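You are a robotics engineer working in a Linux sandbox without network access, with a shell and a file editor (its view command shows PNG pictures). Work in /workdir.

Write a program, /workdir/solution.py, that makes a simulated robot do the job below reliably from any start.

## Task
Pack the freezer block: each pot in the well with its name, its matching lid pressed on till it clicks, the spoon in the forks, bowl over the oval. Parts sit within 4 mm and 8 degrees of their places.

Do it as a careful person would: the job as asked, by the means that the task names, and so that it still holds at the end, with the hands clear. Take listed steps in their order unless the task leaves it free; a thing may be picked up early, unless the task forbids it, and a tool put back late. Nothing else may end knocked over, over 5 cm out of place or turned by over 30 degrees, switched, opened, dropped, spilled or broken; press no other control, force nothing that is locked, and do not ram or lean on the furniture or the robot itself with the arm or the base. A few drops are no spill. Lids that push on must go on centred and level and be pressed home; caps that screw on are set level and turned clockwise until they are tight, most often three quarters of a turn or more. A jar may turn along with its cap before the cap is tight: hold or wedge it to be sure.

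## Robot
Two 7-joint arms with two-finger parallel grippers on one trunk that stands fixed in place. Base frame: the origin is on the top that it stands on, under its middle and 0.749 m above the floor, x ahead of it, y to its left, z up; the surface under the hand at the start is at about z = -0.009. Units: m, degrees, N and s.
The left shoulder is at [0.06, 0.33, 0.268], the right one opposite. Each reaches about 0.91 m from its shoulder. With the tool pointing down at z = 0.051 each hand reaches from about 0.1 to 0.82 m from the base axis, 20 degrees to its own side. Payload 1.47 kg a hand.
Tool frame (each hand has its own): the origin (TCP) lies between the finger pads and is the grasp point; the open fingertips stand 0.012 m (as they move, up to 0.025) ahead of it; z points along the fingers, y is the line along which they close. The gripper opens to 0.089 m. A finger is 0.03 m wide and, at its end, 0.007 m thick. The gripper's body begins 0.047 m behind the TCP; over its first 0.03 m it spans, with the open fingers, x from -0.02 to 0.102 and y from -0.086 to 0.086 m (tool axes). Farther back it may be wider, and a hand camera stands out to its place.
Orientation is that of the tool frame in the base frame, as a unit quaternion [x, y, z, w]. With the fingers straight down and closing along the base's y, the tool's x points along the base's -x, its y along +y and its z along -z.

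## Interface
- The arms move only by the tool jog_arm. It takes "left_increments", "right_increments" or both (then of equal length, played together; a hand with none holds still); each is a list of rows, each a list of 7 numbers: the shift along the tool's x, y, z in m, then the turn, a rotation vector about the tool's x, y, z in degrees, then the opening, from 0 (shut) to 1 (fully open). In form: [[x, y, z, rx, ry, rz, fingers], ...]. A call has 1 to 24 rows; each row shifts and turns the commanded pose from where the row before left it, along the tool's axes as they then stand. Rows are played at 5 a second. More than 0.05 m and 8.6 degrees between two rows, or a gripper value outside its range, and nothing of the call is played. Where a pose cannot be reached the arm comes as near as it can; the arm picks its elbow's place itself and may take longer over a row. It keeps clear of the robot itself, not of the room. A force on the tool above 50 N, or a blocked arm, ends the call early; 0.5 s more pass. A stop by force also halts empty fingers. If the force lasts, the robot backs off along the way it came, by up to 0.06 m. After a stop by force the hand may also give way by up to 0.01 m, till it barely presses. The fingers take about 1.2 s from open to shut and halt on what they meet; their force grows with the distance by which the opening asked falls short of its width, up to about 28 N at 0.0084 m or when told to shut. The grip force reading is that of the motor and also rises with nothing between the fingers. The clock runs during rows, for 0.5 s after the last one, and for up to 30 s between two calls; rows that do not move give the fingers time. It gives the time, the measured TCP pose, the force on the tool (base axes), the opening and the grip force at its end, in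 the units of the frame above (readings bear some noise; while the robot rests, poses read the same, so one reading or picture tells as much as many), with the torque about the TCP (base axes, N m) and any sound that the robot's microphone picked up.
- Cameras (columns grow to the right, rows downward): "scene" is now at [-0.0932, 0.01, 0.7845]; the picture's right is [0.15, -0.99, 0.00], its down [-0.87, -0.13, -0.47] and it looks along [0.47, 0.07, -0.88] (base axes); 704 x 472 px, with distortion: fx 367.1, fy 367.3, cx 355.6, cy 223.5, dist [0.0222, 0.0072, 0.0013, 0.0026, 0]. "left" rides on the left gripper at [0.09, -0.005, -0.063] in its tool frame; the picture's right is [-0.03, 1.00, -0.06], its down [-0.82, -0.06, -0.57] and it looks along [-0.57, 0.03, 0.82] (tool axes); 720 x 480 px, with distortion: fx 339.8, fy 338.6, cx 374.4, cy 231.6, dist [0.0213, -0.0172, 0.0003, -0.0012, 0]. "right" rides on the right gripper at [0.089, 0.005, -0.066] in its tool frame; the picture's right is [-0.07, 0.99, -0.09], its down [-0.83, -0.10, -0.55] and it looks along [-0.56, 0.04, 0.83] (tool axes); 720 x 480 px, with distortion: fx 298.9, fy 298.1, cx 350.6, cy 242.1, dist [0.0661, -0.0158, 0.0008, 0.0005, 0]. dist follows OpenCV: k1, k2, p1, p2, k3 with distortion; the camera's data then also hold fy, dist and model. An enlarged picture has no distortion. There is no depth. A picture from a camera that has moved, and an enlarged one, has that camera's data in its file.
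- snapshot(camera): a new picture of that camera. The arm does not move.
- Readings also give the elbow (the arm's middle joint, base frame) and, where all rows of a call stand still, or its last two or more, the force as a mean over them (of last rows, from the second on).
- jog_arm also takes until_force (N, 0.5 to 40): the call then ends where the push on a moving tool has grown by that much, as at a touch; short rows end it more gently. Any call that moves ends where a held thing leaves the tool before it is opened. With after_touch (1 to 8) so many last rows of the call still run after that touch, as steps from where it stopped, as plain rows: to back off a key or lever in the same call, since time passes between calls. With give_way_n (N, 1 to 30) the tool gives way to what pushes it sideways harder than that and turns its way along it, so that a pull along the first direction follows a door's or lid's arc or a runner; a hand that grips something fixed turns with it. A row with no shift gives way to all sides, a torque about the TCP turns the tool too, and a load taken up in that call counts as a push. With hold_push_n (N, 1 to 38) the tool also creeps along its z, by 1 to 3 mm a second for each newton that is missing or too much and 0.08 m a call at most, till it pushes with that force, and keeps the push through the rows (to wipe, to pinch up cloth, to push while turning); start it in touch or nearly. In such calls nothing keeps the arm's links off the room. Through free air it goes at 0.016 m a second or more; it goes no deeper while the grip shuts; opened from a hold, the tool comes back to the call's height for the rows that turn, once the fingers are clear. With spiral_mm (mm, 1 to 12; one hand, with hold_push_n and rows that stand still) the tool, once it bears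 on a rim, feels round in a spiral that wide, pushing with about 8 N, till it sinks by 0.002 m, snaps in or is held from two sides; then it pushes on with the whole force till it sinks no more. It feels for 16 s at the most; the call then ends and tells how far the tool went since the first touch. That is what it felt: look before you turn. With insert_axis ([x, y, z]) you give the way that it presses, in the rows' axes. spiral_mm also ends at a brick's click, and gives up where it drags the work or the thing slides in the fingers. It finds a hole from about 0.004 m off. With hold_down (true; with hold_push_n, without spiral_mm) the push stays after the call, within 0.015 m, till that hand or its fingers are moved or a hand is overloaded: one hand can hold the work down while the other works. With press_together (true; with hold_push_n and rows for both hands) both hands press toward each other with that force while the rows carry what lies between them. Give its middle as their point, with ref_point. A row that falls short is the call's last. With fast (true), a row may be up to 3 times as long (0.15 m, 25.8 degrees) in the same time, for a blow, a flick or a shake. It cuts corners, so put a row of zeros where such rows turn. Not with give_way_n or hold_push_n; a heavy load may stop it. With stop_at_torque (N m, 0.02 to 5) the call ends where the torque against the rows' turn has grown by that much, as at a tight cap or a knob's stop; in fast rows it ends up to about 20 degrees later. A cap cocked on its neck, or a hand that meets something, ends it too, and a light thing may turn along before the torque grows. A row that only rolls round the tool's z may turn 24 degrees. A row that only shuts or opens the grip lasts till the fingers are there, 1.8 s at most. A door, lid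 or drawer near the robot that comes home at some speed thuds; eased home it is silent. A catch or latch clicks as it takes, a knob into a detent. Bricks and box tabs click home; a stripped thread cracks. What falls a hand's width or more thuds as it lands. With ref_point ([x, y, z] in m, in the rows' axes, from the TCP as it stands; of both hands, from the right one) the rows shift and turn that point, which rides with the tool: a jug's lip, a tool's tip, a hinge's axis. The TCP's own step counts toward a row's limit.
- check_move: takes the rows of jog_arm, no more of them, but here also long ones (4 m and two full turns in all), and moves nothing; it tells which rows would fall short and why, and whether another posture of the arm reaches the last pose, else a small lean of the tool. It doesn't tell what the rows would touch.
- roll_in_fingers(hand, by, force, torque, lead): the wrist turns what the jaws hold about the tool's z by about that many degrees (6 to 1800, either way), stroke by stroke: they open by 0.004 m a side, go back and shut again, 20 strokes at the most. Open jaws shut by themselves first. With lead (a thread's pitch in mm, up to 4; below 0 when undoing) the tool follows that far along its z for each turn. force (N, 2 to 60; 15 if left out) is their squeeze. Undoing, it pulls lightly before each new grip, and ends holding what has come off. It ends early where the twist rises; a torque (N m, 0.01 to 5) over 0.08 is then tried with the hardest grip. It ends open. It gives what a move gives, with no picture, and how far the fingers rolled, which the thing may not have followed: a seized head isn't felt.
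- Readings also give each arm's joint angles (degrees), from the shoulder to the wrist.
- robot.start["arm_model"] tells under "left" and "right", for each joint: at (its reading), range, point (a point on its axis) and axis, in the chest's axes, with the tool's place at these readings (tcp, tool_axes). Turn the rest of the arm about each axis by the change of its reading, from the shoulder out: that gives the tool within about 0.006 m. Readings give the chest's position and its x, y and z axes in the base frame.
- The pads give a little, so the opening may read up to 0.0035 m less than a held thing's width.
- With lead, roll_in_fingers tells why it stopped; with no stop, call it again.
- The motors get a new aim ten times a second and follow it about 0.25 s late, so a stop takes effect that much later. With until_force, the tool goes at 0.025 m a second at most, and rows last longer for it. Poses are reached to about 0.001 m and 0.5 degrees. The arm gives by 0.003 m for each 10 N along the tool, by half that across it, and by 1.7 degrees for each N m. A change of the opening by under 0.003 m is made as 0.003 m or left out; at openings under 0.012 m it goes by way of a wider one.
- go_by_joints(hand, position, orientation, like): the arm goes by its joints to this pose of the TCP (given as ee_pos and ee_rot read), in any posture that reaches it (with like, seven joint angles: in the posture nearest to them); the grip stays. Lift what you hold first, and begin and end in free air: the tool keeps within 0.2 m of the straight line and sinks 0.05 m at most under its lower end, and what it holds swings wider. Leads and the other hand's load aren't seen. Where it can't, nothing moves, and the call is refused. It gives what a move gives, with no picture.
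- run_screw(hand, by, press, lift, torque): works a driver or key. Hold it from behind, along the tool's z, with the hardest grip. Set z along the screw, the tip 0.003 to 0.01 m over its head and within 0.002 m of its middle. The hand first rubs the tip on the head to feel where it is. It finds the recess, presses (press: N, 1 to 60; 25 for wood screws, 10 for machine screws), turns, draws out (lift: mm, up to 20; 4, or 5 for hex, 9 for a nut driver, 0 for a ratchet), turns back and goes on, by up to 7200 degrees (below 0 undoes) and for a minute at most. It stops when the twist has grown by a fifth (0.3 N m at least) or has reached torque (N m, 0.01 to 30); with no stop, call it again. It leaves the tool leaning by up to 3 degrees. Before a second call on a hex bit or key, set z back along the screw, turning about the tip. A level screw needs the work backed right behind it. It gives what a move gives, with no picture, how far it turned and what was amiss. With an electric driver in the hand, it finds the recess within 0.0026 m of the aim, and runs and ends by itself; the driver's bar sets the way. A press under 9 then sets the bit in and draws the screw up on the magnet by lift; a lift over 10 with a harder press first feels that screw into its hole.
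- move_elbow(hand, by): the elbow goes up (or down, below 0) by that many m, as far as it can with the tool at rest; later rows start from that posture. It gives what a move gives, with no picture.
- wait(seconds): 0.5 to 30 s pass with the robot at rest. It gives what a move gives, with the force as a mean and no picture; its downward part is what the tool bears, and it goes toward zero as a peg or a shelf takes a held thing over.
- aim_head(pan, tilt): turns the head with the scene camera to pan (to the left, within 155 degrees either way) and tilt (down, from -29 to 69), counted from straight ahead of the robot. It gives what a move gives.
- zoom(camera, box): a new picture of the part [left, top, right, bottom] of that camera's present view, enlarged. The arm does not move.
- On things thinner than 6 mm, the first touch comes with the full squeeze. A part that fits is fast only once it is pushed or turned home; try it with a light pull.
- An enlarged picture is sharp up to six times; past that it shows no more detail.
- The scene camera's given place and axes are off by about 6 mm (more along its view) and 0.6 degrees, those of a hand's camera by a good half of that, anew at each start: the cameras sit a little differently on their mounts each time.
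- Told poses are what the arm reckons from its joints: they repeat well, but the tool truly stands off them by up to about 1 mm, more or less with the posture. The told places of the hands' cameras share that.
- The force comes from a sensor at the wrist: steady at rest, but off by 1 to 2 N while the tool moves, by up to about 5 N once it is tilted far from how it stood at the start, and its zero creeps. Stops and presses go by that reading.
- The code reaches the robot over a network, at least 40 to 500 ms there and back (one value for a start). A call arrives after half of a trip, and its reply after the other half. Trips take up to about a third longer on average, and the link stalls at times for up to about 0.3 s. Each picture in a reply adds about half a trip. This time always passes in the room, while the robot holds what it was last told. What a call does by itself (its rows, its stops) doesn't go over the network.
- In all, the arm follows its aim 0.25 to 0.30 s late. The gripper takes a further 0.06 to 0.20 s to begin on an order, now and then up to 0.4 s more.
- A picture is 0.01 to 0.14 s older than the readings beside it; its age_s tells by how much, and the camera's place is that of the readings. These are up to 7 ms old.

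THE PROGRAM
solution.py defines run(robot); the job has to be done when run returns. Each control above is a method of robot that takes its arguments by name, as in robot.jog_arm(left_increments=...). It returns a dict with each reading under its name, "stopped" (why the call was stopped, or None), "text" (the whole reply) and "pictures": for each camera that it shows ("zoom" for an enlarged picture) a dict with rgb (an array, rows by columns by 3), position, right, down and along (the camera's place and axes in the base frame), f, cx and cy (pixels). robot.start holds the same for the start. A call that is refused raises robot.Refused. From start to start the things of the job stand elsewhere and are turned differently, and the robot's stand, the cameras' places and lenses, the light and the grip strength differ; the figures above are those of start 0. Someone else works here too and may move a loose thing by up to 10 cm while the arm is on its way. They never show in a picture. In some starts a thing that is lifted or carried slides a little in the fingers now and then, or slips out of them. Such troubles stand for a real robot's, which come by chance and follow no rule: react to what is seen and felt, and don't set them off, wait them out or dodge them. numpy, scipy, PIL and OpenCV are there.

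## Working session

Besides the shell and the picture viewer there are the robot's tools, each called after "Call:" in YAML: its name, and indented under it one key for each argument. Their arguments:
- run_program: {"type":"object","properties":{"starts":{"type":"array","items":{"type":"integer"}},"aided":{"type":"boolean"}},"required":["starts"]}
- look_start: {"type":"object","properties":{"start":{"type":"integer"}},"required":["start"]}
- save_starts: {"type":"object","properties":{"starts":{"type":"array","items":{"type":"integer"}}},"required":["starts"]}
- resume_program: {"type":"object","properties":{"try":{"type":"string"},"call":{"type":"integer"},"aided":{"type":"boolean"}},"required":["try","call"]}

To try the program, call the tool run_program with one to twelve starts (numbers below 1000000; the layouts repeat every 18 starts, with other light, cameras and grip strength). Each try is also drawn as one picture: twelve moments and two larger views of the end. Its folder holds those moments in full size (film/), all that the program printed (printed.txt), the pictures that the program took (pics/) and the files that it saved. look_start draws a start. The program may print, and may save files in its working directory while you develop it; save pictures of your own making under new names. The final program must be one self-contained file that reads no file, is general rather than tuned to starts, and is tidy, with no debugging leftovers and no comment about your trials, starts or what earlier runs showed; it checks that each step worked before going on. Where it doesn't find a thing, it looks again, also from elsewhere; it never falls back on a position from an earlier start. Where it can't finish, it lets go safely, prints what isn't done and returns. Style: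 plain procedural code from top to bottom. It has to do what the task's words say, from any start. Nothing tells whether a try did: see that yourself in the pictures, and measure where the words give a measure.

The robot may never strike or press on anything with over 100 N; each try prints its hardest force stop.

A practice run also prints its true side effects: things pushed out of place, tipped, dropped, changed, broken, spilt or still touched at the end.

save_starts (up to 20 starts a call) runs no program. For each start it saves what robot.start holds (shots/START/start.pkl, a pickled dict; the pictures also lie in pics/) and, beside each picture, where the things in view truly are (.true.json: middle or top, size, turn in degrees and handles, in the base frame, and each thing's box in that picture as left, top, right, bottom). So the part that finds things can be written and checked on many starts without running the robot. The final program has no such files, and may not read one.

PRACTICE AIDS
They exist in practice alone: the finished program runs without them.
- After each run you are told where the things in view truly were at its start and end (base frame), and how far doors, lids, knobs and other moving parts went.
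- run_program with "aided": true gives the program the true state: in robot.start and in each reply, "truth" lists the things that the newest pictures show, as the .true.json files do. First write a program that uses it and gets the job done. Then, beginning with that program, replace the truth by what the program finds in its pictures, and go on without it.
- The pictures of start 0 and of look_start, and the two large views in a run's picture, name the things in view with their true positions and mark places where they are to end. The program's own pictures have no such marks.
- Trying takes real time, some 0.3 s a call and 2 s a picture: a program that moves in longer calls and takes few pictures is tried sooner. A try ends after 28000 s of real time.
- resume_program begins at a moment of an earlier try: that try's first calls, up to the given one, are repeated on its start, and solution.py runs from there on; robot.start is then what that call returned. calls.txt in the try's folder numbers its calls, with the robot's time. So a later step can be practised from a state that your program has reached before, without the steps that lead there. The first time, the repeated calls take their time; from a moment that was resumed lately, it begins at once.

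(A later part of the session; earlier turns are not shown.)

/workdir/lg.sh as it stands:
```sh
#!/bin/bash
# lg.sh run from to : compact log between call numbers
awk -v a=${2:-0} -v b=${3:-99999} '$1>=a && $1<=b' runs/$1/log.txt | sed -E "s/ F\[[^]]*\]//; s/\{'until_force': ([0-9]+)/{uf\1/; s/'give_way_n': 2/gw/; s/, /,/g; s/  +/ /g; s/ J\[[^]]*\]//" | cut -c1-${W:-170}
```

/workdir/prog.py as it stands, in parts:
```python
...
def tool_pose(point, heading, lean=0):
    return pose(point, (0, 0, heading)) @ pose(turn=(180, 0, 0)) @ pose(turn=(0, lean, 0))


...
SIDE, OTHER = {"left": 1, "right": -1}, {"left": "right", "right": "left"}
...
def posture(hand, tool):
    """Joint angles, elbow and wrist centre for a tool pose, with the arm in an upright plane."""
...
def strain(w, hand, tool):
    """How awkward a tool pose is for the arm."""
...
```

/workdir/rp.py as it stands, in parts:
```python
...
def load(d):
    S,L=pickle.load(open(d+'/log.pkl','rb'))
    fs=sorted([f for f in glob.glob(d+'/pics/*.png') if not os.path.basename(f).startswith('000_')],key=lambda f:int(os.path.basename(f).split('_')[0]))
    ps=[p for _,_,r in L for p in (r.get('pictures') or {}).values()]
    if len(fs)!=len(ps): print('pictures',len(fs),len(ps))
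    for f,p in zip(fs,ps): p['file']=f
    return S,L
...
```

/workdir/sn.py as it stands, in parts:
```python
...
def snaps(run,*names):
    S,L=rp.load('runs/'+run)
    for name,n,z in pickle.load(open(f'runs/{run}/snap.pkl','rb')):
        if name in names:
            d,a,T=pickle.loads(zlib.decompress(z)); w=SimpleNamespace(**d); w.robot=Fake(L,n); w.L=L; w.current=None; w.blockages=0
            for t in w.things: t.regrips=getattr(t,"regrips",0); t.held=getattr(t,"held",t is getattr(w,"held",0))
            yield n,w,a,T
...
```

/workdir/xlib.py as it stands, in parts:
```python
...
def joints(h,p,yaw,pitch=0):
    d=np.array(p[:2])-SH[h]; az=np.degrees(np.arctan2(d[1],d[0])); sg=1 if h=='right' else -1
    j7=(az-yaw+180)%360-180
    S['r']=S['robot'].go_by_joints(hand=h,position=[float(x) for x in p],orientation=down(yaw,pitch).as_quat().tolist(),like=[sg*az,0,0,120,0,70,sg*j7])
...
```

```bash
cd /workdir && cat > story.py <<'E'
import re,sys
for run in sys.argv[1:]:
    print('==',run); out=[]
    for l in open(f'runs/{run}/log.txt'):
        n=l.split()[0]
        if 'SPOILT' in l: out.append(f'DROP{l.split()[-1]}@{n}')
        elif 'PLAN' in l: out.append('NOPLAN' if 'None' in l else 'P'+re.search(r"\('(.)",l)[1]+str(round(float(l.split(',')[-2]))))
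        elif 'INSPECT' in l:
            m=re.search(r'tilt ([\d.]+).* err (\[.*\]) truetilt (\d+)',l)
            out.append(f'i@{n}:%d/%s'%(float(m[1]),m[3])+('E' if max(map(abs,eval(m[2])))>3 else '') if m else f'iFAIL@{n}')
        elif ' touch 0.004' in l: out.append('t'+l.split()[-1])
        elif ' pick False' in l: out.append('pickF')
        elif ' insert False' in l: out.append('insF')
        elif ' press False' in l: out.append('pressF')
        elif 'MOVED' in l: out.append('MOVED')
        elif 'left the tool' in l: out.append('SLIP')
        elif 'SWING' in l or 'REFUSED' in l or 'blocked' in l or 'DRIFT' in l: out.append(l.split()[2]+'@'+n)
        elif 'PACKED' in l or 'FAILED' in l:
            if len(out)>1 or 'FAILED' in l: print(*l.split()[2:5],'|',' '.join(out)[:420])
            out=[]
E
python3 story.py 022_start7 022_start4 022_start12
```

```text
== 022_start7
PACKED pea pot | Pl0 DROP31@79 i@90:1/0 Pl10
PACKED tomato pot | Pr0 DROP33@125 i@136:1/0 Pl0
PACKED carrot pot | Pl0 DROP31@167 i@178:1/0 Pl0
PACKED beetroot pot | Pl-10 DROP62@208 REFUSED@210 SWING@210 i@219:1/0 Pl10
PACKED pumpkin pot | SWING@238 Pr0 DROP10@250 SWING@252 REFUSED@253 SWING@253 SWING@254 REFUSED@254 SWING@254 SWING@255 REFUSED@258 SWING@258 SWING@259 REFUSED@259 SWING@259 SWING@260 SWING@261 REFUSED@261 SWING@261 SWING@262 REFUSED@262 SWING@262 SWING@263 REFUSED@263 SWING@263 REFUSED@263 SWING@263 SWING@264 REFUSED@264 SWING@264 SWING@265 SWING@266 REFUSED@266 SWING@266 SWING@267 REFUSED@267 SWING@267 SWING@268 REFUSED@271 SWING@271 R
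PACKED lentil pot | Pl0 DROP74@323 i@332:90/87 Pl-10 i@357:90/87 Pr-10 i@380:0/0 Pl0
FAILED pea lid | Pl10 DROP73@413 i@422:6/180E t-11.1 NOPLAN
PACKED tomato lid | Pr-10 DROP33@443 i@454:7/8 t0.1 Pl0
PACKED carrot lid | Pr-10 DROP60@500 i@509:36/37 Pr-27
PACKED beetroot lid | Pr-20 DROP35@546 i@561:41/42 Pr-27 DRIFT@572 DRIFT@575 DRIFT@577
PACKED pumpkin lid | Pr-10 DROP53@603 i@612:44/46 Pr32
PACKED lentil lid | Pr-10 DROP68@652 i@663:17/16 Pl0
FAILED spoon [324.1, | Pr0 DROP39@702 i@711:0/0 NOPLAN
FAILED pea lid | NOPLAN
FAILED spoon [324.1, | NOPLAN
FAILED pea lid | NOPLAN
FAILED spoon [324.1, | NOPLAN
== 022_start4
PACKED pea pot | Pl0 DROP43@88 i@97:0/0 Pl0
PACKED tomato pot | Pr-20 DROP65@127 i@136:42/43 Pr-10
FAILED carrot pot | Pl0 MOVED pickF Pl0 pickF iFAIL@174 iFAIL@190
PACKED beetroot pot | Pl0 DROP57@230 i@240:90/87 Pl70 MOVED pickF Pl70 MOVED pickF Pl70
PACKED pumpkin pot | Pl-10 DROP47@282 i@292:0/0 Pr0 MOVED
PACKED lentil pot | Pr0 MOVED pickF Pl0 DROP11@331 i@340:37/37 Pr-27
FAILED pea lid | Pl0 MOVED pickF Pr0 DROP34@383 i@392:0/180 t-8.5 Pl60 MOVED pickF Pl-27 i@428:178/180 t-10.5 Pl60 i@459:179/180 t-11.4 Pl60 i@490:179/180 t-11.2 Pl60 i@521:178/180 t-10.9 Pl60 i@552:178/180 t-10.6 Pl60 i@583:178/180 t-11.0 Pl60 i@614:178/180 t-10.7 Pl60 i@645:177/180 t-10.7 Pl60 i@676:178/180 t-10.9 Pl60 i@707:178/180 t-10.7 Pl60
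PACKED tomato lid | Pr0 MOVED DROP35@744 i@753:42/43 Pl32 i@781:0/0 t0.2 Pl0
PACKED beetroot lid | Pl0 DROP75@825 i@835:0/0 t0.1 Pl0
PACKED pumpkin lid | Pl0 DROP20@879 i@890:1/180 t-10.0 Pl-27 DRIFT@910 DRIFT@912 DRIFT@914 i@922:178/180 t-11.1 Pl60 i@953:177/180 t-11.3 Pl-27 i@984:177/180 t-11.5 Pl60 i@1015:178/180 t-10.9 Pl-27 i@1046:178/180 t-11.1 Pl60 i@1077:178/180 t-11.1 Pl-27 i@1108:90/90 Pl60 DRIFT@1119 DRIFT@1121 DRIFT@1122 DRIFT@1124 DRIFT@1127 DRIFT@1129 DRIFT@1130 DRIFT@1131
FAILED lentil lid | Pl0 DROP54@1144 i@1153:90/90 NOPLAN
FAILED spoon [167.3, | Pr0 DROP43@1166 i@1177:0/0 NOPLAN
PACKED carrot pot | i@1199:0/0 Pl0 SLIP DROP33@1210 i@1219:0/0 Pl0
FAILED pea lid | i@1243:0/180 t-11.2 Pl60 i@1274:178/180 t-11.0 Pl60 i@1305:178/180 t-10.7 Pl60 i@1335:179/180 t-10.8 Pl60 pickF i@1352:179/180 t-10.8 Pl-27 i@1383:178/180 t-10.7 Pl60 i@1414:179/180 t-11.0 Pl60 i@1445:178/180 t-10.6 Pl60 pickF i@1462:179/180 t-10.7 Pl-27 i@1492:178/180 t-11.1 Pl60 i@1522:178/180 t-10.8 Pl60 pickF i@1539:179/180 t-10.8 Pl60 i@1570:179/180 t-11.1 Pl60 i@1600:178/180 t-10.6 Pl-27
FAILED carrot lid | Pr0 DROP58@1636 i@1646:17/164 Pr-10 MOVED insF insF insF i@1692:0/180 t-8.5 Pr60 pickF i@1709:180/180 t-8.5 Pr60 i@1740:0/180 t-8.6 Pl60 i@1772:180/180 t-8.8 Pr60 i@1803:0/180 t-8.7 Pr60 pickF i@1820:180/180 t-8.4 Pr60 pickF i@1837:180/180 t-8.7 Pl60 i@1869:180/180 t-8.7 Pr60 i@1900:0/180 t-8.5 Pr60 pickF i@1917:180/180 t-8.5 Pl60 i@1949:180/180 t-8.5 Pr60 pickF i@1966:180/180 t-8.7 Pl60
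FAILED lentil lid | NOPLAN
FAILED spoon [167.3, | NOPLAN
FAILED pea lid | i@2000:0/180 t-10.8 Pl60 i@2031:178/180 t-10.9 Pl60 i@2062:178/180 t-10.7 Pl60 pickF i@2079:179/180 t-10.8 Pl-27 MOVED i@2112:179/180 t-11.2 Pl60 i@2143:178/180 t-10.9 Pl60 pickF i@2160:179/180 t-11.2 Pl-27 i@2191:0/180 t-8.3 Pl60 i@2222:178/180 t-10.9 Pl60 pickF i@2239:179/180 t-10.8 Pl-27 i@2270:178/180 t-10.7 Pl60 i@2301:177/180 t-11.3 Pl-27 i@2332:178/180 t-11.1 Pl60 i@2363:177/180 t-10.6 Pl60
FAILED carrot lid | i@2395:0/180 t-8.8 Pr60 pickF i@2412:180/180 t-8.5 Pl60 MOVED i@2446:0/180 t-8.3 Pr60 pickF i@2463:180/180 t-8.6 Pr60 pickF i@2480:180/180 t-7.9 Pl60 i@2514:180/180 t-8.7 Pl60 i@2546:0/180 t-8.7 Pr60 pickF i@2563:180/180 t-8.5 Pl60 i@2595:180/180 t-8.3 Pl60 i@2628:0/180 t-8.8 Pr60 pickF i@2645:180/180 t-8.8 Pr60 i@2675:0/180 t-8.7 Pl60 i@2707:180/180 t-8.6 Pr60 i@2738:0/180 t-8.3 Pr60 pickF
FAILED lentil lid | NOPLAN
FAILED spoon [167.3, | NOPLAN
== 022_start12
PACKED pea pot | REFUSED@71 SWING@71 REFUSED@71 SWING@71 REFUSED@71 SWING@71 Pl-27 DROP73@84 i@93:0/0 Pr0
PACKED tomato pot | Pl0 DROP11@124 i@133:37/38 Pl-20
PACKED carrot pot | Pr10 DROP31@164 i@174:0/0 Pr0
PACKED beetroot pot | Pl0 DROP21@206 i@216:0/0 Pr0
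PACKED pumpkin pot | Pl0 DROP31@245 i@256:0/0 Pl0
PACKED lentil pot | Pl0 DROP25@286 i@295:1/0 Pl0
PACKED pea lid | Pl0 DROP23@325 i@334:44/45 Pl-27
FAILED tomato lid | Pl-10 DROP17@371 i@380:5/180E t-11.9 NOPLAN
PACKED carrot lid | Pr0 DROP73@401 i@411:0/0 t-0.7 Pr0
FAILED beetroot lid | Pr-20 DROP19@455 i@464:32/146 Pl-10 pressF i@517:1/180 t-9.8 Pr60 pickF i@534:178/180 t-9.3 Pr-27 i@565:0/180 t-9.1 Pl70 i@595:0/180 t-8.8 Pl60 i@625:0/180 t-8.6 Pr60 i@658:0/180 t-8.7 Pl60 i@689:0/180 t-8.8 Pl60 i@720:0/180 t-9.0 Pl70 i@750:0/180 t-9.0 Pl60 i@781:0/180 t-8.6 Pl60 i@812:0/180 t-9.0 Pl60
PACKED pumpkin lid | Pr0 MOVED DROP25@850 i@859:47/47 Pr-20
FAILED lentil lid | Pl0 DROP41@897 i@906:0/180 t-8.2 Pr-27 DRIFT@926 DRIFT@929 DRIFT@931 i@939:0/180 t-8.8 Pr60 i@969:0/180 t-9.0 Pr60 i@1000:0/180 t-8.8 Pr60 i@1031:0/180 t-8.6 Pr60 i@1062:0/180 t-8.8 Pr60 i@1093:0/180 t-8.9 Pr60 i@1124:0/180 t-8.9 Pr60 i@1155:0/180 t-9.2 Pr60 i@1186:0/180 t-8.9 Pr60 i@1217:0/180 t-9.0 Pr60 i@1248:0/180 t-8.8 Pr60 i@1279:0/180 t-9.0 Pr60
FAILED spoon [204.0, | Pr0 MOVED DROP27@1316 i@1328:3/0 NOPLAN
FAILED tomato lid | NOPLAN
FAILED beetroot lid | i@1338:0/180 t-8.8 Pl60 i@1369:0/180 t-8.5 Pl60 i@1400:0/180 t-8.9 Pl60 i@1431:0/180 t-8.9 Pl60 i@1462:0/180 t-9.1 Pl60 i@1493:0/180 t-8.6 Pl60 i@1524:0/180 t-8.9 Pl60 i@1555:0/180 t-8.7 Pl60 i@1586:0/180 t-8.9 Pl60 i@1617:0/180 t-8.5 Pl60 i@1648:0/180 t-9.0 Pl60 i@1679:0/180 t-8.7 Pl60 i@1710:0/180 t-8.9 Pl60 i@1741:90/90 Pl70 insF insF insF
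FAILED lentil lid | i@1783:0/180 t-9.1 Pr60 i@1814:0/180 t-8.8 Pr60 i@1845:0/180 t-9.3 Pr60 i@1876:0/180 t-9.1 Pr60 i@1907:0/180 t-8.9 Pr60 i@1938:0/180 t-9.0 Pr60 i@1969:0/180 t-8.7 Pr60 i@1999:0/180 t-9.0 Pr60 i@2029:0/180 t-8.9 Pr60 i@2060:0/180 t-8.8 Pr60 i@2090:0/180 t-9.0 Pr60 i@2120:0/180 t-9.0 Pr60 i@2151:0/180 t-9.0 Pr60 i@2182:0/180 t-8.8 Pr60
FAILED spoon [204.0, | NOPLAN
FAILED tomato lid | NOPLAN
FAILED lentil lid | i@2232:0/180 t-9.0 Pr60 i@2263:0/180 t-9.4 Pr60 i@2293:0/180 t-8.9 Pr60 i@2323:0/180 t-8.7 Pr60 i@2354:0/180 t-8.8 Pr60 i@2385:0/180 t-8.9 Pr60 i@2416:0/180 t-8.8 Pr60 i@2446:0/180 t-8.6 Pr60 i@2476:0/180 t-8.8 Pr60 i@2507:0/180 t-9.0 Pr60 i@2537:0/180 t-9.3 Pr60 i@2567:0/180 t-8.8 Pr60 i@2598:0/180 t-9.0 Pr60 i@2629:0/180 t-9.2 Pr60
FAILED spoon [204.0, | NOPLAN
```

```bash
cd /workdir && W=230 ./lg.sh 022_start7 200 211 | cut -c1-230;  awk '$1>=236 && $1<=254' runs/022_start7/log.txt | cut -c1-260; W=200 ./lg.sh 022_start7 255 315 | grep -vE 'SWING|REFUSED' | cut -c1-170; grep -h REFUSED runs/022_*/log.txt | cut -d' ' -f6- | cut -c1-200 | sort | uniq -c
```

```text
200 311s track beetroot pot [153.0,32.7,15.8] tilt 0.0 err [0.0,-0.3,0.8] truetilt 0 0.05
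202 313s track beetroot pot [152.8,33.0,15.8] tilt 0.0 err [-0.2,-0.0,0.8] truetilt 0 0.05
203 316s move True {uf6} left [155.2,32.3,43.5] w60.8 off [0.1,-0.2,-0.4]
204 318s pick True left [155.3,32.2,45.2] w49.1
208 323s SPOILT beetroot pot 62
210 325s REFUSED go_by_joints it found no way there; nothing moved
210 325s SWING FAILED [-80.21,0.47,0.18,-109.81,0.0,-8.0,0.0] left [189.9,-146.0,155.9] w55.1
237 371s   block True [243.6, -207.3, 16.8] 146.7
237 371s   looks True [0.6, 0.7, 0.0] beetroot pot [154.4, -197.7, 23.7] tilt 0.0 err [0.4, 0.3, 0.7] truetilt 0 0.06
237 371s PACKED beetroot pot [154.4, -197.7, 23.7] tilt 0.0 err [0.4, 0.3, 0.7] truetilt 0
238 375s    OUT OF REACH
238 375s    move False {} left [155.0, -195.7, 117.3] w60.3 F[-0.2, 0.1, -0.5] J[67, 16, 11, 119, 6, 39, -52] off [-0.1, -0.1, -39.0]
238 375s   SWING FAILED [0.0, 0.24, 0.6, 0.0, -0.0, 22.0, 0.0] left [155.0, -195.7, 117.3] w60.3 F[-0.2, 0.1, -0.5] J[67, 16, 11, 119, 6, 39, -52]
240 376s PLAN pumpkin pot ('right', [44.92, 0.45, 0.04, -4.92, 0.0, 0.0, -0.0])
241 376s   track pumpkin pot [381.4, -9.6, 15.8] tilt 0.0 err [0.4, -0.6, 0.8] truetilt 0 0.04
243 378s   track pumpkin pot [381.0, -9.7, 15.8] tilt 0.0 err [-0.0, -0.7, 0.8] truetilt 0 0.04
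244 381s    move True {'until_force': 6} right [380.9, -9.4, 44.2] w62.4 F[0.1, 0.2, 0.1] J[37, 15, 8, 132, -4, 33, 8] off [-0.1, 0.3, 0.1]
245 383s   pick True right [381.0, -9.4, 44.2] w48.9 F[0.3, 0.1, 0.2] J[37, 15, 8, 132, -4, 33, 8]
250 391s SPOILT pumpkin pot 10
252 393s    OUT OF REACH
252 393s    move False {} left [155.0, -195.3, 129.3] w60.3 F[-0.5, 0.1, 0.2] J[67, 15, 11, 118, 6, 41, -52] off [0.0, 0.4, -27.0]
252 393s   SWING FAILED [0.0, 0.24, 0.6, 0.0, -0.0, 22.0, 0.0] left [155.0, -195.3, 129.3] w60.3 F[-0.5, 0.1, 0.2] J[67, 15, 11, 118, 6, 41, -52]
253 394s    REFUSED go_by_joints it found no way there; nothing moved
253 394s   SWING FAILED [12.12, 0.28, 0.18, -106.27, -0.0, -8.0, -0.0] right [340.7, -222.9, 153.1] w54.9 F[0.1, -0.1, -0.3] J[24, -28, -2, 156, -2, 52, 13]
254 395s    OUT OF REACH
254 395s    move False {} left [154.8, -195.3, 130.4] w60.3 F[-0.5, 0.0, -0.2] J[67, 15, 11, 118, 6, 41, -52] off [-0.2, 0.0, -25.9]
254 395s   SWING FAILED [0.0, 0.24, 0.6, 0.0, -0.0, 22.0, 0.0] left [154.8, -195.3, 130.4] w60.3 F[-0.5, 0.0, -0.2] J[67, 15, 11, 118, 6, 41, -52]
254 395s    REFUSED go_by_joints it found no way there; nothing moved
254 395s   SWING FAILED [20.85, 0.35, 0.18, 0.0, -0.0, -8.0, -0.0] right [340.8, -222.8, 153.0] w54.9 F[0.3, 0.0, -0.5] J[24, -28, -2, 156, -2, 52, 13]
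255 396s OUT OF REACH
255 396s move False {} left [154.7,-195.3,130.3] w60.3 off [-0.1,0.0,-26.0]
259 402s OUT OF REACH
259 402s move False {} left [154.9,-195.5,136.4] w60.3 off [0.2,-0.2,-19.9]
260 402s OUT OF REACH
260 402s move False {} left [154.8,-195.3,136.0] w60.3 off [-0.1,0.2,-20.3]
261 403s OUT OF REACH
261 403s move False {} left [154.8,-195.4,136.1] w60.3 off [0.0,-0.1,-20.2]
262 404s OUT OF REACH
262 404s move False {} left [154.8,-195.4,136.1] w60.3 off [0.0,0.0,-20.2]
263 405s OUT OF REACH
263 405s move False {} left [154.8,-195.4,136.1] w60.3 off [0.0,0.0,-20.2]
264 406s OUT OF REACH
264 406s move False {} left [154.8,-195.4,136.1] w60.3 off [0.0,0.0,-20.2]
265 407s OUT OF REACH
265 407s move False {} left [154.8,-195.4,136.1] w60.3 off [0.0,0.0,-20.2]
266 408s OUT OF REACH
266 408s move False {} left [154.8,-195.4,136.1] w60.3 off [0.0,0.0,-20.2]
267 409s OUT OF REACH
267 409s move False {} left [154.8,-195.4,136.1] w60.3 off [0.0,0.0,-20.2]
268 409s OUT OF REACH
268 409s move False {} left [154.8,-195.4,136.1] w60.3 off [0.0,0.0,-20.2]
271 413s OUT OF REACH
273 415s OUT OF REACH
274 416s OUT OF REACH
275 416s OUT OF REACH
278 422s block True [242.3,-207.4,16.8] 146.63
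278 422s INSPECT True pumpkin pot [316.5,-215.2,15.8] tilt 0.0 TUMBLED err [-7.5,-0.2,-15.2] truetilt 55 0.37
282 434s PLAN pumpkin pot ('left',[-64.8,0.6,0.04,4.8,0.0,-0.0,0.0])
283 434s track pumpkin pot [316.5,-215.2,15.8] tilt 0.0 TUMBLED err [-7.5,-0.2,-15.2] truetilt 55 0.77
283 434s pick False left [316.9,-215.1,152.8] w88.4
292 448s block True [242.1,-207.2,16.8] 146.73
292 448s INSPECT True pumpkin pot [323.9,-215.2,31.8] tilt 55.0 TUMBLED err [-0.1,-0.2,0.8] truetilt 55 0.69
296 463s PLAN pumpkin pot ('left',[-84.66,0.47,0.06,65.9,0.0,60.0,-0.0])
297 463s track pumpkin pot [323.8,-215.2,31.8] tilt 55.0 err [-0.2,-0.2,0.8] truetilt 55 0.06
299 465s track pumpkin pot [323.0,-215.3,31.8] tilt 55.0 err [-1.0,-0.3,0.8] truetilt 55 0.05
300 469s move True {uf6} left [305.6,-209.3,56.9] w62.4 off [0.0,0.1,0.4]
301 471s pick True left [305.5,-209.3,57.1] w48.4
302 471s held [-13.3,-0.4,29.1] change [-0.5,-0.4,0.4] 0.7 pumpkin pot [323.2,-215.0,31.1] tilt 54.3 err [-0.8,0.0,0.1] truetilt 55 0.03
306 475s held [-13.5,0.1,29.2] change [-0.3,0.5,0.1] 0.2 pumpkin pot [331.2,-216.8,56.9] tilt 0.3 err [-0.8,0.2,0.9] truetilt 0 0.03
306 475s block True [241.1,-207.5,16.8] 146.72
307 476s move True {uf8} left [340.3,-217.8,73.8] w48.4 off [-0.4,-0.0,-0.4]
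308 480s move False {uf9,gw} left [340.6,-218.0,54.8] w48.4 off [0.1,-0.2,5.6]
308 480s insert True off seat [-0.1,-0.2,0.6]
311 482s block True [241.5,-207.5,16.8] 146.61
311 482s looks True [-0.6,0.0,0.0] pumpkin pot [330.7,-217.3,23.7] tilt 0.0 err [-0.3,-0.3,0.7] truetilt 0 0.06
311 482s PACKED pumpkin pot [330.7,-217.3,23.7] tilt 0.0 err [-0.3,-0.3,0.7] truetilt 0
314 488s PLAN lentil pot ('left',[-21.75,0.38,0.04,1.75,0.0,0.0,-0.0])
315 488s track lentil pot [409.6,186.9,15.8] tilt 0.0 err [0.6,-0.1,0.8] truetilt 0 0.07
     22 REFUSED go_by_joints it found no way there; nothing moved
```

```bash
cd /workdir && W=210 ./lg.sh 022_start4 154 192 | grep -v survey; grep MOVED runs/022_start4/log.txt runs/022_start12/log.txt | cut -d: -f2 | cut -c1-200
```

```text
155 212s block True [240.8,29.1,17.8] -81.29
155 212s looks True [-0.1,-0.2,0.0] tomato pot [197.3,22.5,25.4] tilt 0.0 err [-1.7,-0.5,-0.6] truetilt 0 0.01
155 212s PACKED tomato pot [197.3,22.5,25.4] tilt 0.0 err [-1.7,-0.5,-0.6] truetilt 0
159 222s PLAN carrot pot ('left',[-21.41,0.58,0.05,1.41,0.0,0.0,-0.0])
160 222s track carrot pot [599.4,120.7,16.8] tilt 0.0 err [0.4,0.7,-0.2] truetilt 0 0.05
162 223s sight left [('pot',[0.52,0.16],0.05,25,0.25)]
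162 223s MOVED ['lentil pot [520.5,164.9,16.8] tilt 0.0 err [214.5,-62.1,-0.2] truetilt 0']
162 223s track carrot pot [599.4,120.7,16.8] tilt 0.0 err [79.4,-44.3,-0.2] truetilt 0 0.33
162 223s pick False left [599.1,121.9,95.9] w64.8
166 230s PLAN carrot pot ('left',[-21.21,0.58,0.05,-28.79,0.0,0.0,-0.0])
167 230s track carrot pot [599.4,120.7,16.8] tilt 0.0 TUMBLED err [79.4,-44.3,-0.2] truetilt 0 1.0
167 230s pick False left [599.3,121.3,152.3] w64.8
174 240s INSPECT False carrot pot ? 1.0
184 244s sight scene [('pot',[0.31,0.23],0.05,20,0.21),('lid',[0.56,0.79],0.37,21,0.15),('lid',[-0.08,0.73],0.24,22,0.16),('lid',[0.21,0.82],0.52,23,0.15),('lid',[0.28,0.83],0.53,22,0.14),('lid',[0.4,0.83],0.54
184 244s walls [ 3. -87. 93.] [0.79 0.57 0.84]
190 255s INSPECT False carrot pot ? 1.0
162 223s   MOVED ['lentil pot [520.5, 164.9, 16.8] tilt 0.0 err [214.5, -62.1, -0.2] truetilt 0']
244 335s   MOVED ['lentil pot [304.6, 227.3, 16.8] tilt 0.0 err [-1.4, 0.3, -0.2] truetilt 0']
249 342s   MOVED ['lentil lid [446.9, -74.4, -1.5] tilt 0.0 err [-1.1, -0.4, -0.5] truetilt 0']
301 428s   MOVED ['carrot lid [550.2, 170.8, -1.5] tilt 0.0 err [63.2, 336.8, -0.5] truetilt 0']
315 446s   MOVED ['lentil lid [524.1, 163.8, -1.5] tilt 0.0 err [76.1, 237.8, -0.5] truetilt 0']
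368 536s   MOVED ['lentil lid [448.0, -75.0, -1.5] tilt 0.0 err [0.0, -1.0, -0.5] truetilt 0']
403 604s   MOVED ['carrot lid [485.6, -167.2, -1.5] tilt 0.0 err [-1.4, -1.2, -0.5] truetilt 0']
741 1265s   MOVED ['pea lid [393.1, 46.4, -1.5] tilt 0.0 TUMBLED err [0.1, -0.6, -0.5] truetilt 180']
1657 2921s   MOVED ['pea lid [404.3, 77.0, -1.5] tilt 0.0 TUMBLED err [0.3, 0.0, -0.5] truetilt 180']
2098 3790s   MOVED ['carrot lid [493.4, -15.4, -1.5] tilt 0.0 TUMBLED err [-0.6, -1.4, -0.5] truetilt 180']
2431 4422s   MOVED ['pea lid [392.6, 78.4, -1.5] tilt 0.0 TUMBLED err [0.6, -0.6, -0.5] truetilt 180']
846 1572s   MOVED ['beetroot lid [450.2, 22.7, 1.9] tilt 0.0 TUMBLED err [-0.8, -0.3, 0.9] truetilt 180']
1312 2463s   MOVED ['lentil lid [431.7, -96.1, 1.9] tilt 0.0 TUMBLED err [-0.3, 0.9, 0.9] truetilt 180']
```

```bash
cd /workdir && W=150 ./lg.sh 022_start7 0 237 | grep -E 'block True' | awk '{print $1,$5,$6}' | tr '\n' ' '; echo; W=170 ./lg.sh 022_start7 219 237
```

```text
90 [255.7,-215.3,16.8] 147.06 103 [255.7,-214.3,16.8] 147.18 110 [249.8,-207.8,16.8] 145.66 136 [249.8,-209.0,16.8] 145.61 147 [249.4,-208.2,16.8] 145.61 154 [242.5,-207.8,16.8] 146.71 178 [242.0,-206.9,16.8] 146.72 191 [241.7,-206.4,16.8] 146.7 196 [242.4,-207.0,16.8] 146.73 219 [243.0,-207.7,16.8] 146.74 232 [243.6,-207.0,16.8] 146.71 237 [243.6,-207.3,16.8] 146.7 
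219 340s block True [243.0,-207.7,16.8] 146.74
219 340s INSPECT True beetroot pot [190.4,-148.2,40.4] tilt 1.3 TUMBLED err [0.4,-0.2,1.4] truetilt 0 0.43
223 354s PLAN beetroot pot ('left',[-72.27,0.46,0.07,-27.73,-0.0,10.0,-0.0])
224 354s track beetroot pot [190.2,-147.7,40.4] tilt 1.3 err [0.2,0.3,1.4] truetilt 0 0.09
226 357s track beetroot pot [189.9,-147.5,40.4] tilt 1.3 err [-0.1,0.5,1.4] truetilt 0 0.09
227 360s move True {uf6} left [190.3,-145.6,68.3] w61.9 off [-0.4,-0.4,-0.2]
228 362s pick True left [190.3,-145.6,68.5] w48.4
232 364s held [-3.0,0.0,28.0] change [0.1,0.1,-0.0] 0.9 beetroot pot [153.7,-198.4,53.0] tilt 0.9 err [0.7,0.6,1.0] truetilt 1 0.04
232 364s block True [243.6,-207.0,16.8] 146.71
233 366s move True {uf8} left [155.3,-195.3,71.3] w48.4 off [0.3,0.4,-0.5]
234 369s move False {uf9,gw} left [155.1,-195.6,53.0] w48.4 off [0.0,-0.0,6.2]
234 369s insert True off seat [0.1,0.1,1.2]
237 371s block True [243.6,-207.3,16.8] 146.7
237 371s looks True [0.6,0.7,0.0] beetroot pot [154.4,-197.7,23.7] tilt 0.0 err [0.4,0.3,0.7] truetilt 0 0.06
237 371s PACKED beetroot pot [154.4,-197.7,23.7] tilt 0.0 err [0.4,0.3,0.7] truetilt 0
```

```bash
cd /workdir && awk '($1>=90 && $1<=110) || ($1>=147 && $1<=154)' runs/022_start7/log.txt | sed -E 's/ J\[[^]]*\]//' | cut -c1-200; python3 - <<'E'
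import pickle
S,L=pickle.load(open('runs/022_start7/log.pkl','rb'))
for n in (106,150): print(L[n-1][2]['text'][:420].replace('\n',' | '))
E
echo; for f in runs/018*/log.txt runs/021*/log.txt runs/022*/log.txt; do grep -A2 spiral_mm $f | grep -E 'insert (True|False)' | awk -v f=$(basename $(dirname $f)) '{printf "%s:%s %s %s%s%s; ", f,$1,$4,$7,$8,$9}'; done
```

```text
90 110s   block True [255.7, -215.3, 16.8] 147.06
90 110s   INSPECT True pea pot [259.4, -236.1, 40.5] tilt 1.5 TUMBLED err [0.4, -0.1, 1.5] truetilt 0 0.42
94 123s PLAN pea pot ('left', [-69.02, 0.56, 0.07, -20.98, 0.0, 10.0, 0.0])
95 123s   track pea pot [259.4, -235.8, 40.5] tilt 1.5 err [0.4, 0.2, 1.5] truetilt 0 0.08
97 126s   track pea pot [259.3, -235.6, 40.5] tilt 1.5 err [0.3, 0.4, 1.5] truetilt 0 0.09
98 129s    move True {'until_force': 6} left [259.7, -233.2, 68.9] w61.9 F[0.1, -0.2, 0.3] off [0.0, 0.0, 0.2]
99 131s   pick True left [259.8, -233.0, 68.7] w48.9 F[-0.5, -0.2, 0.3]
103 132s   held [-2.4, 0.0, 27.6] change [0.1, -0.4, -0.6] 0.5 pea pot [233.7, -249.8, 54.8] tilt 0.6 err [0.7, 0.2, 1.8] truetilt 1 0.04
103 132s   block True [255.7, -214.3, 16.8] 147.18
104 134s    move True {'until_force': 8} left [234.0, -246.5, 71.5] w48.9 F[-0.2, 0.0, -0.1] off [0.6, -0.4, 0.2]
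105 136s    move False {'until_force': 9, 'give_way_n': 2} left [233.4, -246.3, 63.3] w48.9 F[0.0, 0.0, -0.7] off [-0.2, -0.1, 16.9]
106 152s    move False {'hold_push_n': 10, 'spiral_mm': 4} left [225.3, -237.5, 52.8] w48.9 F[6.8, -6.0, 5.5] off [-8.1, 8.8, -10.5]
107 154s    move False {'until_force': 9, 'give_way_n': 2} left [225.4, -237.6, 52.7] w48.9 F[0.0, -0.6, 0.8] off [0.1, -0.1, 6.3]
107 154s   insert True off seat [-8.0, 8.5, 1.3]
110 156s   block True [249.8, -207.8, 16.8] 145.66
110 156s   looks True [-0.3, 1.0, 0.0] pea pot [226.8, -241.6, 23.7] tilt 0.0 err [0.8, -0.6, 0.7] truetilt 0 0.05
110 156s PACKED pea pot [226.8, -241.6, 23.7] tilt 0.0 err [0.8, -0.6, 0.7] truetilt 0
147 213s   held [-0.6, 0.2, 29.4] change [-0.8, -0.4, 0.4] 1.2 tomato pot [272.7, -174.4, 53.5] tilt 1.2 err [-0.3, 0.6, 1.5] truetilt 1 0.04
147 213s   block True [249.4, -208.2, 16.8] 145.61
148 216s    move True {'until_force': 8} left [271.4, -175.2, 73.3] w49.1 F[-0.3, 0.1, -0.8] off [-0.6, -0.4, 0.2]
149 217s    move False {'until_force': 9, 'give_way_n': 2} left [271.9, -174.7, 64.3] w49.1 F[-0.3, -0.3, -0.5] off [0.1, 0.2, 16.1]
150 234s    move False {'hold_push_n': 10, 'spiral_mm': 4} left [262.2, -172.2, 54.1] w49.1 F[3.6, -5.1, 5.8] off [-9.7, 2.5, -10.2]
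151 235s    move False {'until_force': 9, 'give_way_n': 2} left [262.5, -172.5, 53.6] w49.1 F[-0.3, 0.4, 0.7] off [0.3, -0.3, 5.4]
151 235s   insert True off seat [-9.5, 2.3, 0.4]
154 238s   block True [242.5, -207.8, 16.8] 146.71
154 238s   looks True [-1.1, 1.0, 0.0] tomato pot [264.9, -173.6, 23.7] tilt 0.0 err [0.9, -0.6, 0.7] truetilt 0 0.07
154 238s PACKED tomato pot [264.9, -173.6, 23.7] tilt 0.0 err [0.9, -0.6, 0.7] truetilt 0
time_s: 152.2 | left_ee_pos: [0.2253, -0.2375, 0.0528] | left_ee_rot: [-0.632, 0.769, -0.076, -0.063] | left_contact_force: [6.8, -6.0, 5.5] | left_mean force: [-0.52, 0.14, 6.89] | left_torque: [-0.16, -0.18, 0.0] | left_width: 0.0489 | left_grip_force: 28.3 | left_joint angles: [66.3, 30.2, 7.1, 110.5, -0.1, 28.6, -28.9] | left_elbow: [0.131, 0.151, 0.4951] | right_ee_pos: [0.3923, -0.3298, 0.6002] | right_ee_rot: [0.982, -0.002, 0.191,
time_s: 233.7 | left_ee_pos: [0.2622, -0.1722, 0.0541] | left_ee_rot: [0.758, -0.652, 0.025, -0.001] | left_contact_force: [3.6, -5.1, 5.8] | left_mean force: [-0.17, -0.12, 6.84] | left_torque: [-0.15, -0.11, 0.07] | left_width: 0.0491 | left_grip_force: 27.1 | left_joint angles: [65.2, 25.8, 3.4, 114.1, -4.8, 37.7, -9.5] | left_elbow: [0.1311, 0.1701, 0.509] | right_ee_pos: [0.3924, -0.3299, 0.6004] | right_ee_rot: [0.982, 0.0, 0.19, 0.

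018_start0:176 True [-0.2,0.8,1.3]; 018_start0:196 True [-4.5,-1.8,-0.7]; 018_start0:371 True [-0.9,1.9,-0.7]; 018_start11:105 True [-1.1,1.5,-1.2]; 018_start11:143 True [-0.6,0.7,-0.8]; 018_start11:162 True [-1.7,-0.7,-0.0]; 018_start11:284 True [-2.0,-0.4,0.2]; 018_start11:341 True [-0.3,0.8,2.3]; 018_start4:76 True [-3.2,0.6,-1.0]; 018_start4:192 True [0.4,-1.3,-0.3]; 018_start5:166 True [-0.5,1.4,-0.3]; 021_start10:183 True [-0.5,0.8,-0.2]; 021_start2:71 True [-1.0,1.7,0.3]; 021_start2:90 True [-1.4,2.0,-1.3]; 021_start2:109 True [-2.0,-1.5,-0.8]; 021_start2:128 True [-1.7,1.9,-1.0]; 021_start2:165 True [-0.1,1.7,-0.4]; 021_start4:137 True [-1.5,1.0,-0.9]; 021_start4:196 True [-2.6,0.0,-1.0]; 021_start6:146 True [-4.3,-0.8,1.0]; 021_start6:166 True [-1.5,-0.7,0.5]; 021_start7:209 True [0.1,1.0,0.8]; 021_start8:333 True [-1.5,0.1,0.9]; 022_start12:108 True [0.3,-0.1,-0.8]; 022_start12:190 True [0.0,-2.6,-0.7]; 022_start12:310 True [-0.2,1.8,-0.9]; 022_start12:482 True [-0.3,0.0,2.0]; 022_start12:1757 False [0.6,-0.2,3.0]; 022_start12:1764 False [6.3,-5.7,3.3]; 022_start12:1771 False [1.8,-3.5,3.3]; 022_start4:152 True [-0.4,-2.7,2.0]; 022_start4:1664 False [2.5,2.3,5.2]; 022_start4:1671 False [2.2,4.9,6.1]; 022_start4:1678 False [0.2,4.1,5.7]; 022_start7:107 True [-8.0,8.5,1.3]; 022_start7:151 True [-9.5,2.3,0.4]; 022_start7:398 True [1.3,2.2,0.6]; 022_start7:476 True [0.2,2.5,-0.0]; 022_start7:629 True [3.9,2.5,0.2]; 
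```

```bash
cd /workdir && export OMP_NUM_THREADS=1 OPENBLAS_NUM_THREADS=1 && cat > t8.py <<'E'
from sn import *
n,w,a,T=next(snaps('022_start7','plan_pick'))
for z in (.2,.25):
  for x in (.3,.35,.4,.45,.5):
    for h in ('left',):
        t=tool_pose((x,0,z),-90*SIDE[h],90); P=posture(h,t); print(x,z,h,P.joints.round(),round(strain(w,h,t),1),P.elbow,P.wrist)
print([ (m['range']) for m in [rp.load('runs/022_start7')[0]['arm_model']['left']]])
E
python3 t8.py; grep -n '' runs/022_start7/calls.txt | sed -n '438,446p' | cut -c1-120; W=150 ./lg.sh 022_start7 413 430; cat xlib.py | head -20 | cut -c1-200
```

```text
0.3 0.2 left [  21.   -3.    0.  162.  110.   83. -160.] 9.0 [0.09 0.32 0.56] [0.27 0.25 0.27]
0.35 0.2 left [  18.    4.    0.  154.  106.   83. -158.] 8.8 [0.13 0.31 0.56] [0.32 0.25 0.27]
0.4 0.2 left [  15.   10.    0.  145.  104.   84. -156.] 8.7 [0.16 0.3  0.55] [0.37 0.25 0.27]
0.45 0.2 left [  13.   17.    0.  135.  102.   84. -153.] 8.6 [0.19 0.3  0.53] [0.41 0.25 0.27]
0.5 0.2 left [  12.   23.    0.  125.  100.   84. -149.] 8.5 [0.22 0.3  0.52] [0.46 0.25 0.27]
0.3 0.25 left [  22.  -16.    0.  164.  109.   78. -150.] 8.8 [0.03 0.34 0.56] [0.26 0.25 0.32]
0.35 0.25 left [  18.   -7.    0.  155.  106.   80. -149.] 8.6 [0.08 0.32 0.57] [0.31 0.25 0.32]
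0.4 0.25 left [  15.    1.    0.  146.  103.   82. -148.] 8.5 [0.12 0.31 0.56] [0.36 0.25 0.31]
0.45 0.25 left [  13.    9.    0.  136.  101.   82. -146.] 8.4 [0.15 0.31 0.55] [0.41 0.25 0.31]
0.5 0.25 left [  12.   16.    0.  126.   99.   83. -143.] 8.3 [0.19 0.3  0.53] [0.45 0.25 0.31]
[[[-175.0, 175.0], [-116.0, 118.0], [-175.0, 175.0], [-3.0, 181.0], [-175.0, 175.0], [-95.0, 178.0], [-175.0, 175.0]]]
438:438 699.9 s jog_arm
439:439 699.9 s snapshot
440:440 700.3 s check_move
441:441 705.7 s jog_arm
442:442 707.3 s jog_arm
443:443 708.5 s jog_arm
444:444 709.7 s jog_arm
445:445 710.9 s jog_arm
446:446 713.8 s go_by_joints
413 656s SPOILT pea lid 73
422 669s block True [244.0,-206.9,16.8] 145.96
422 669s INSPECT True pea lid [279.6,-234.1,25.6] tilt 6.4 TUMBLED err [0.6,-1.1,3.6] truetilt 180 0.35
427 679s move True {uf6} left [279.7,-234.5,68.0] w3.6 off [0.1,-0.4,-0.3]
428 683s move False {uf3} left [280.1,-234.5,45.2] w0.0 off [0.5,-0.4,2.9]
428 683s touch 0.004 left -11.1
428 683s PLAN pea lid None
428 683s FAILED pea lid [279.6,-234.1,25.6] tilt 180.0 err [0.6,-1.1,3.6] truetilt 180
import numpy as np, pickle, cv2
from scipy.spatial.transform import Rotation as Rot
SH={'left':np.array([.06,.33]),'right':np.array([.06,-.33])}
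S={}; LOG=[]
def pose(h):
    r=S['r']; return np.array(r[h+'_ee_pos']),Rot.from_quat(r[h+'_ee_rot'])
def down(yaw,pitch=0):
    # yaw: heading of the tool's x (camera side)
    return Rot.from_euler('z',yaw,degrees=True)*Rot.from_quat([1,0,0,0])*Rot.from_euler('y',pitch,degrees=True)
def rows_to(p0,R0,p,R,g,step=.04,ang=8):
    d=np.array(p)-p0; rv=(R0.inv()*R).as_rotvec(degrees=True)
    n=int(max(np.linalg.norm(d)/step,np.linalg.norm(rv)/ang))+1
    rows=[];Rc=R0
    for i in range(n):
        rows.append([float(x) for x in [*Rc.inv().apply(d/n),*(rv/n),g]]); Rc=Rc*Rot.from_rotvec(rv/n,degrees=True)
    return rows
def jog(h,rows,**k):
    for i in range(0,len(rows),24):
        S['r']=S['robot'].jog_arm(**{h+'_increments':rows[i:i+24]},**k)
        if S['r']['stopped']: break
```

```bash
cd /workdir && cat mk.sh && wc -l p1.py p2.py p3.py
```

```text
#!/bin/bash
cd /workdir; cat p1.py p2.py p3.py > prog.py; cat prog.py "$@" > solution.py
  689 p1.py
  430 p2.py
  407 p3.py
 1526 total
```

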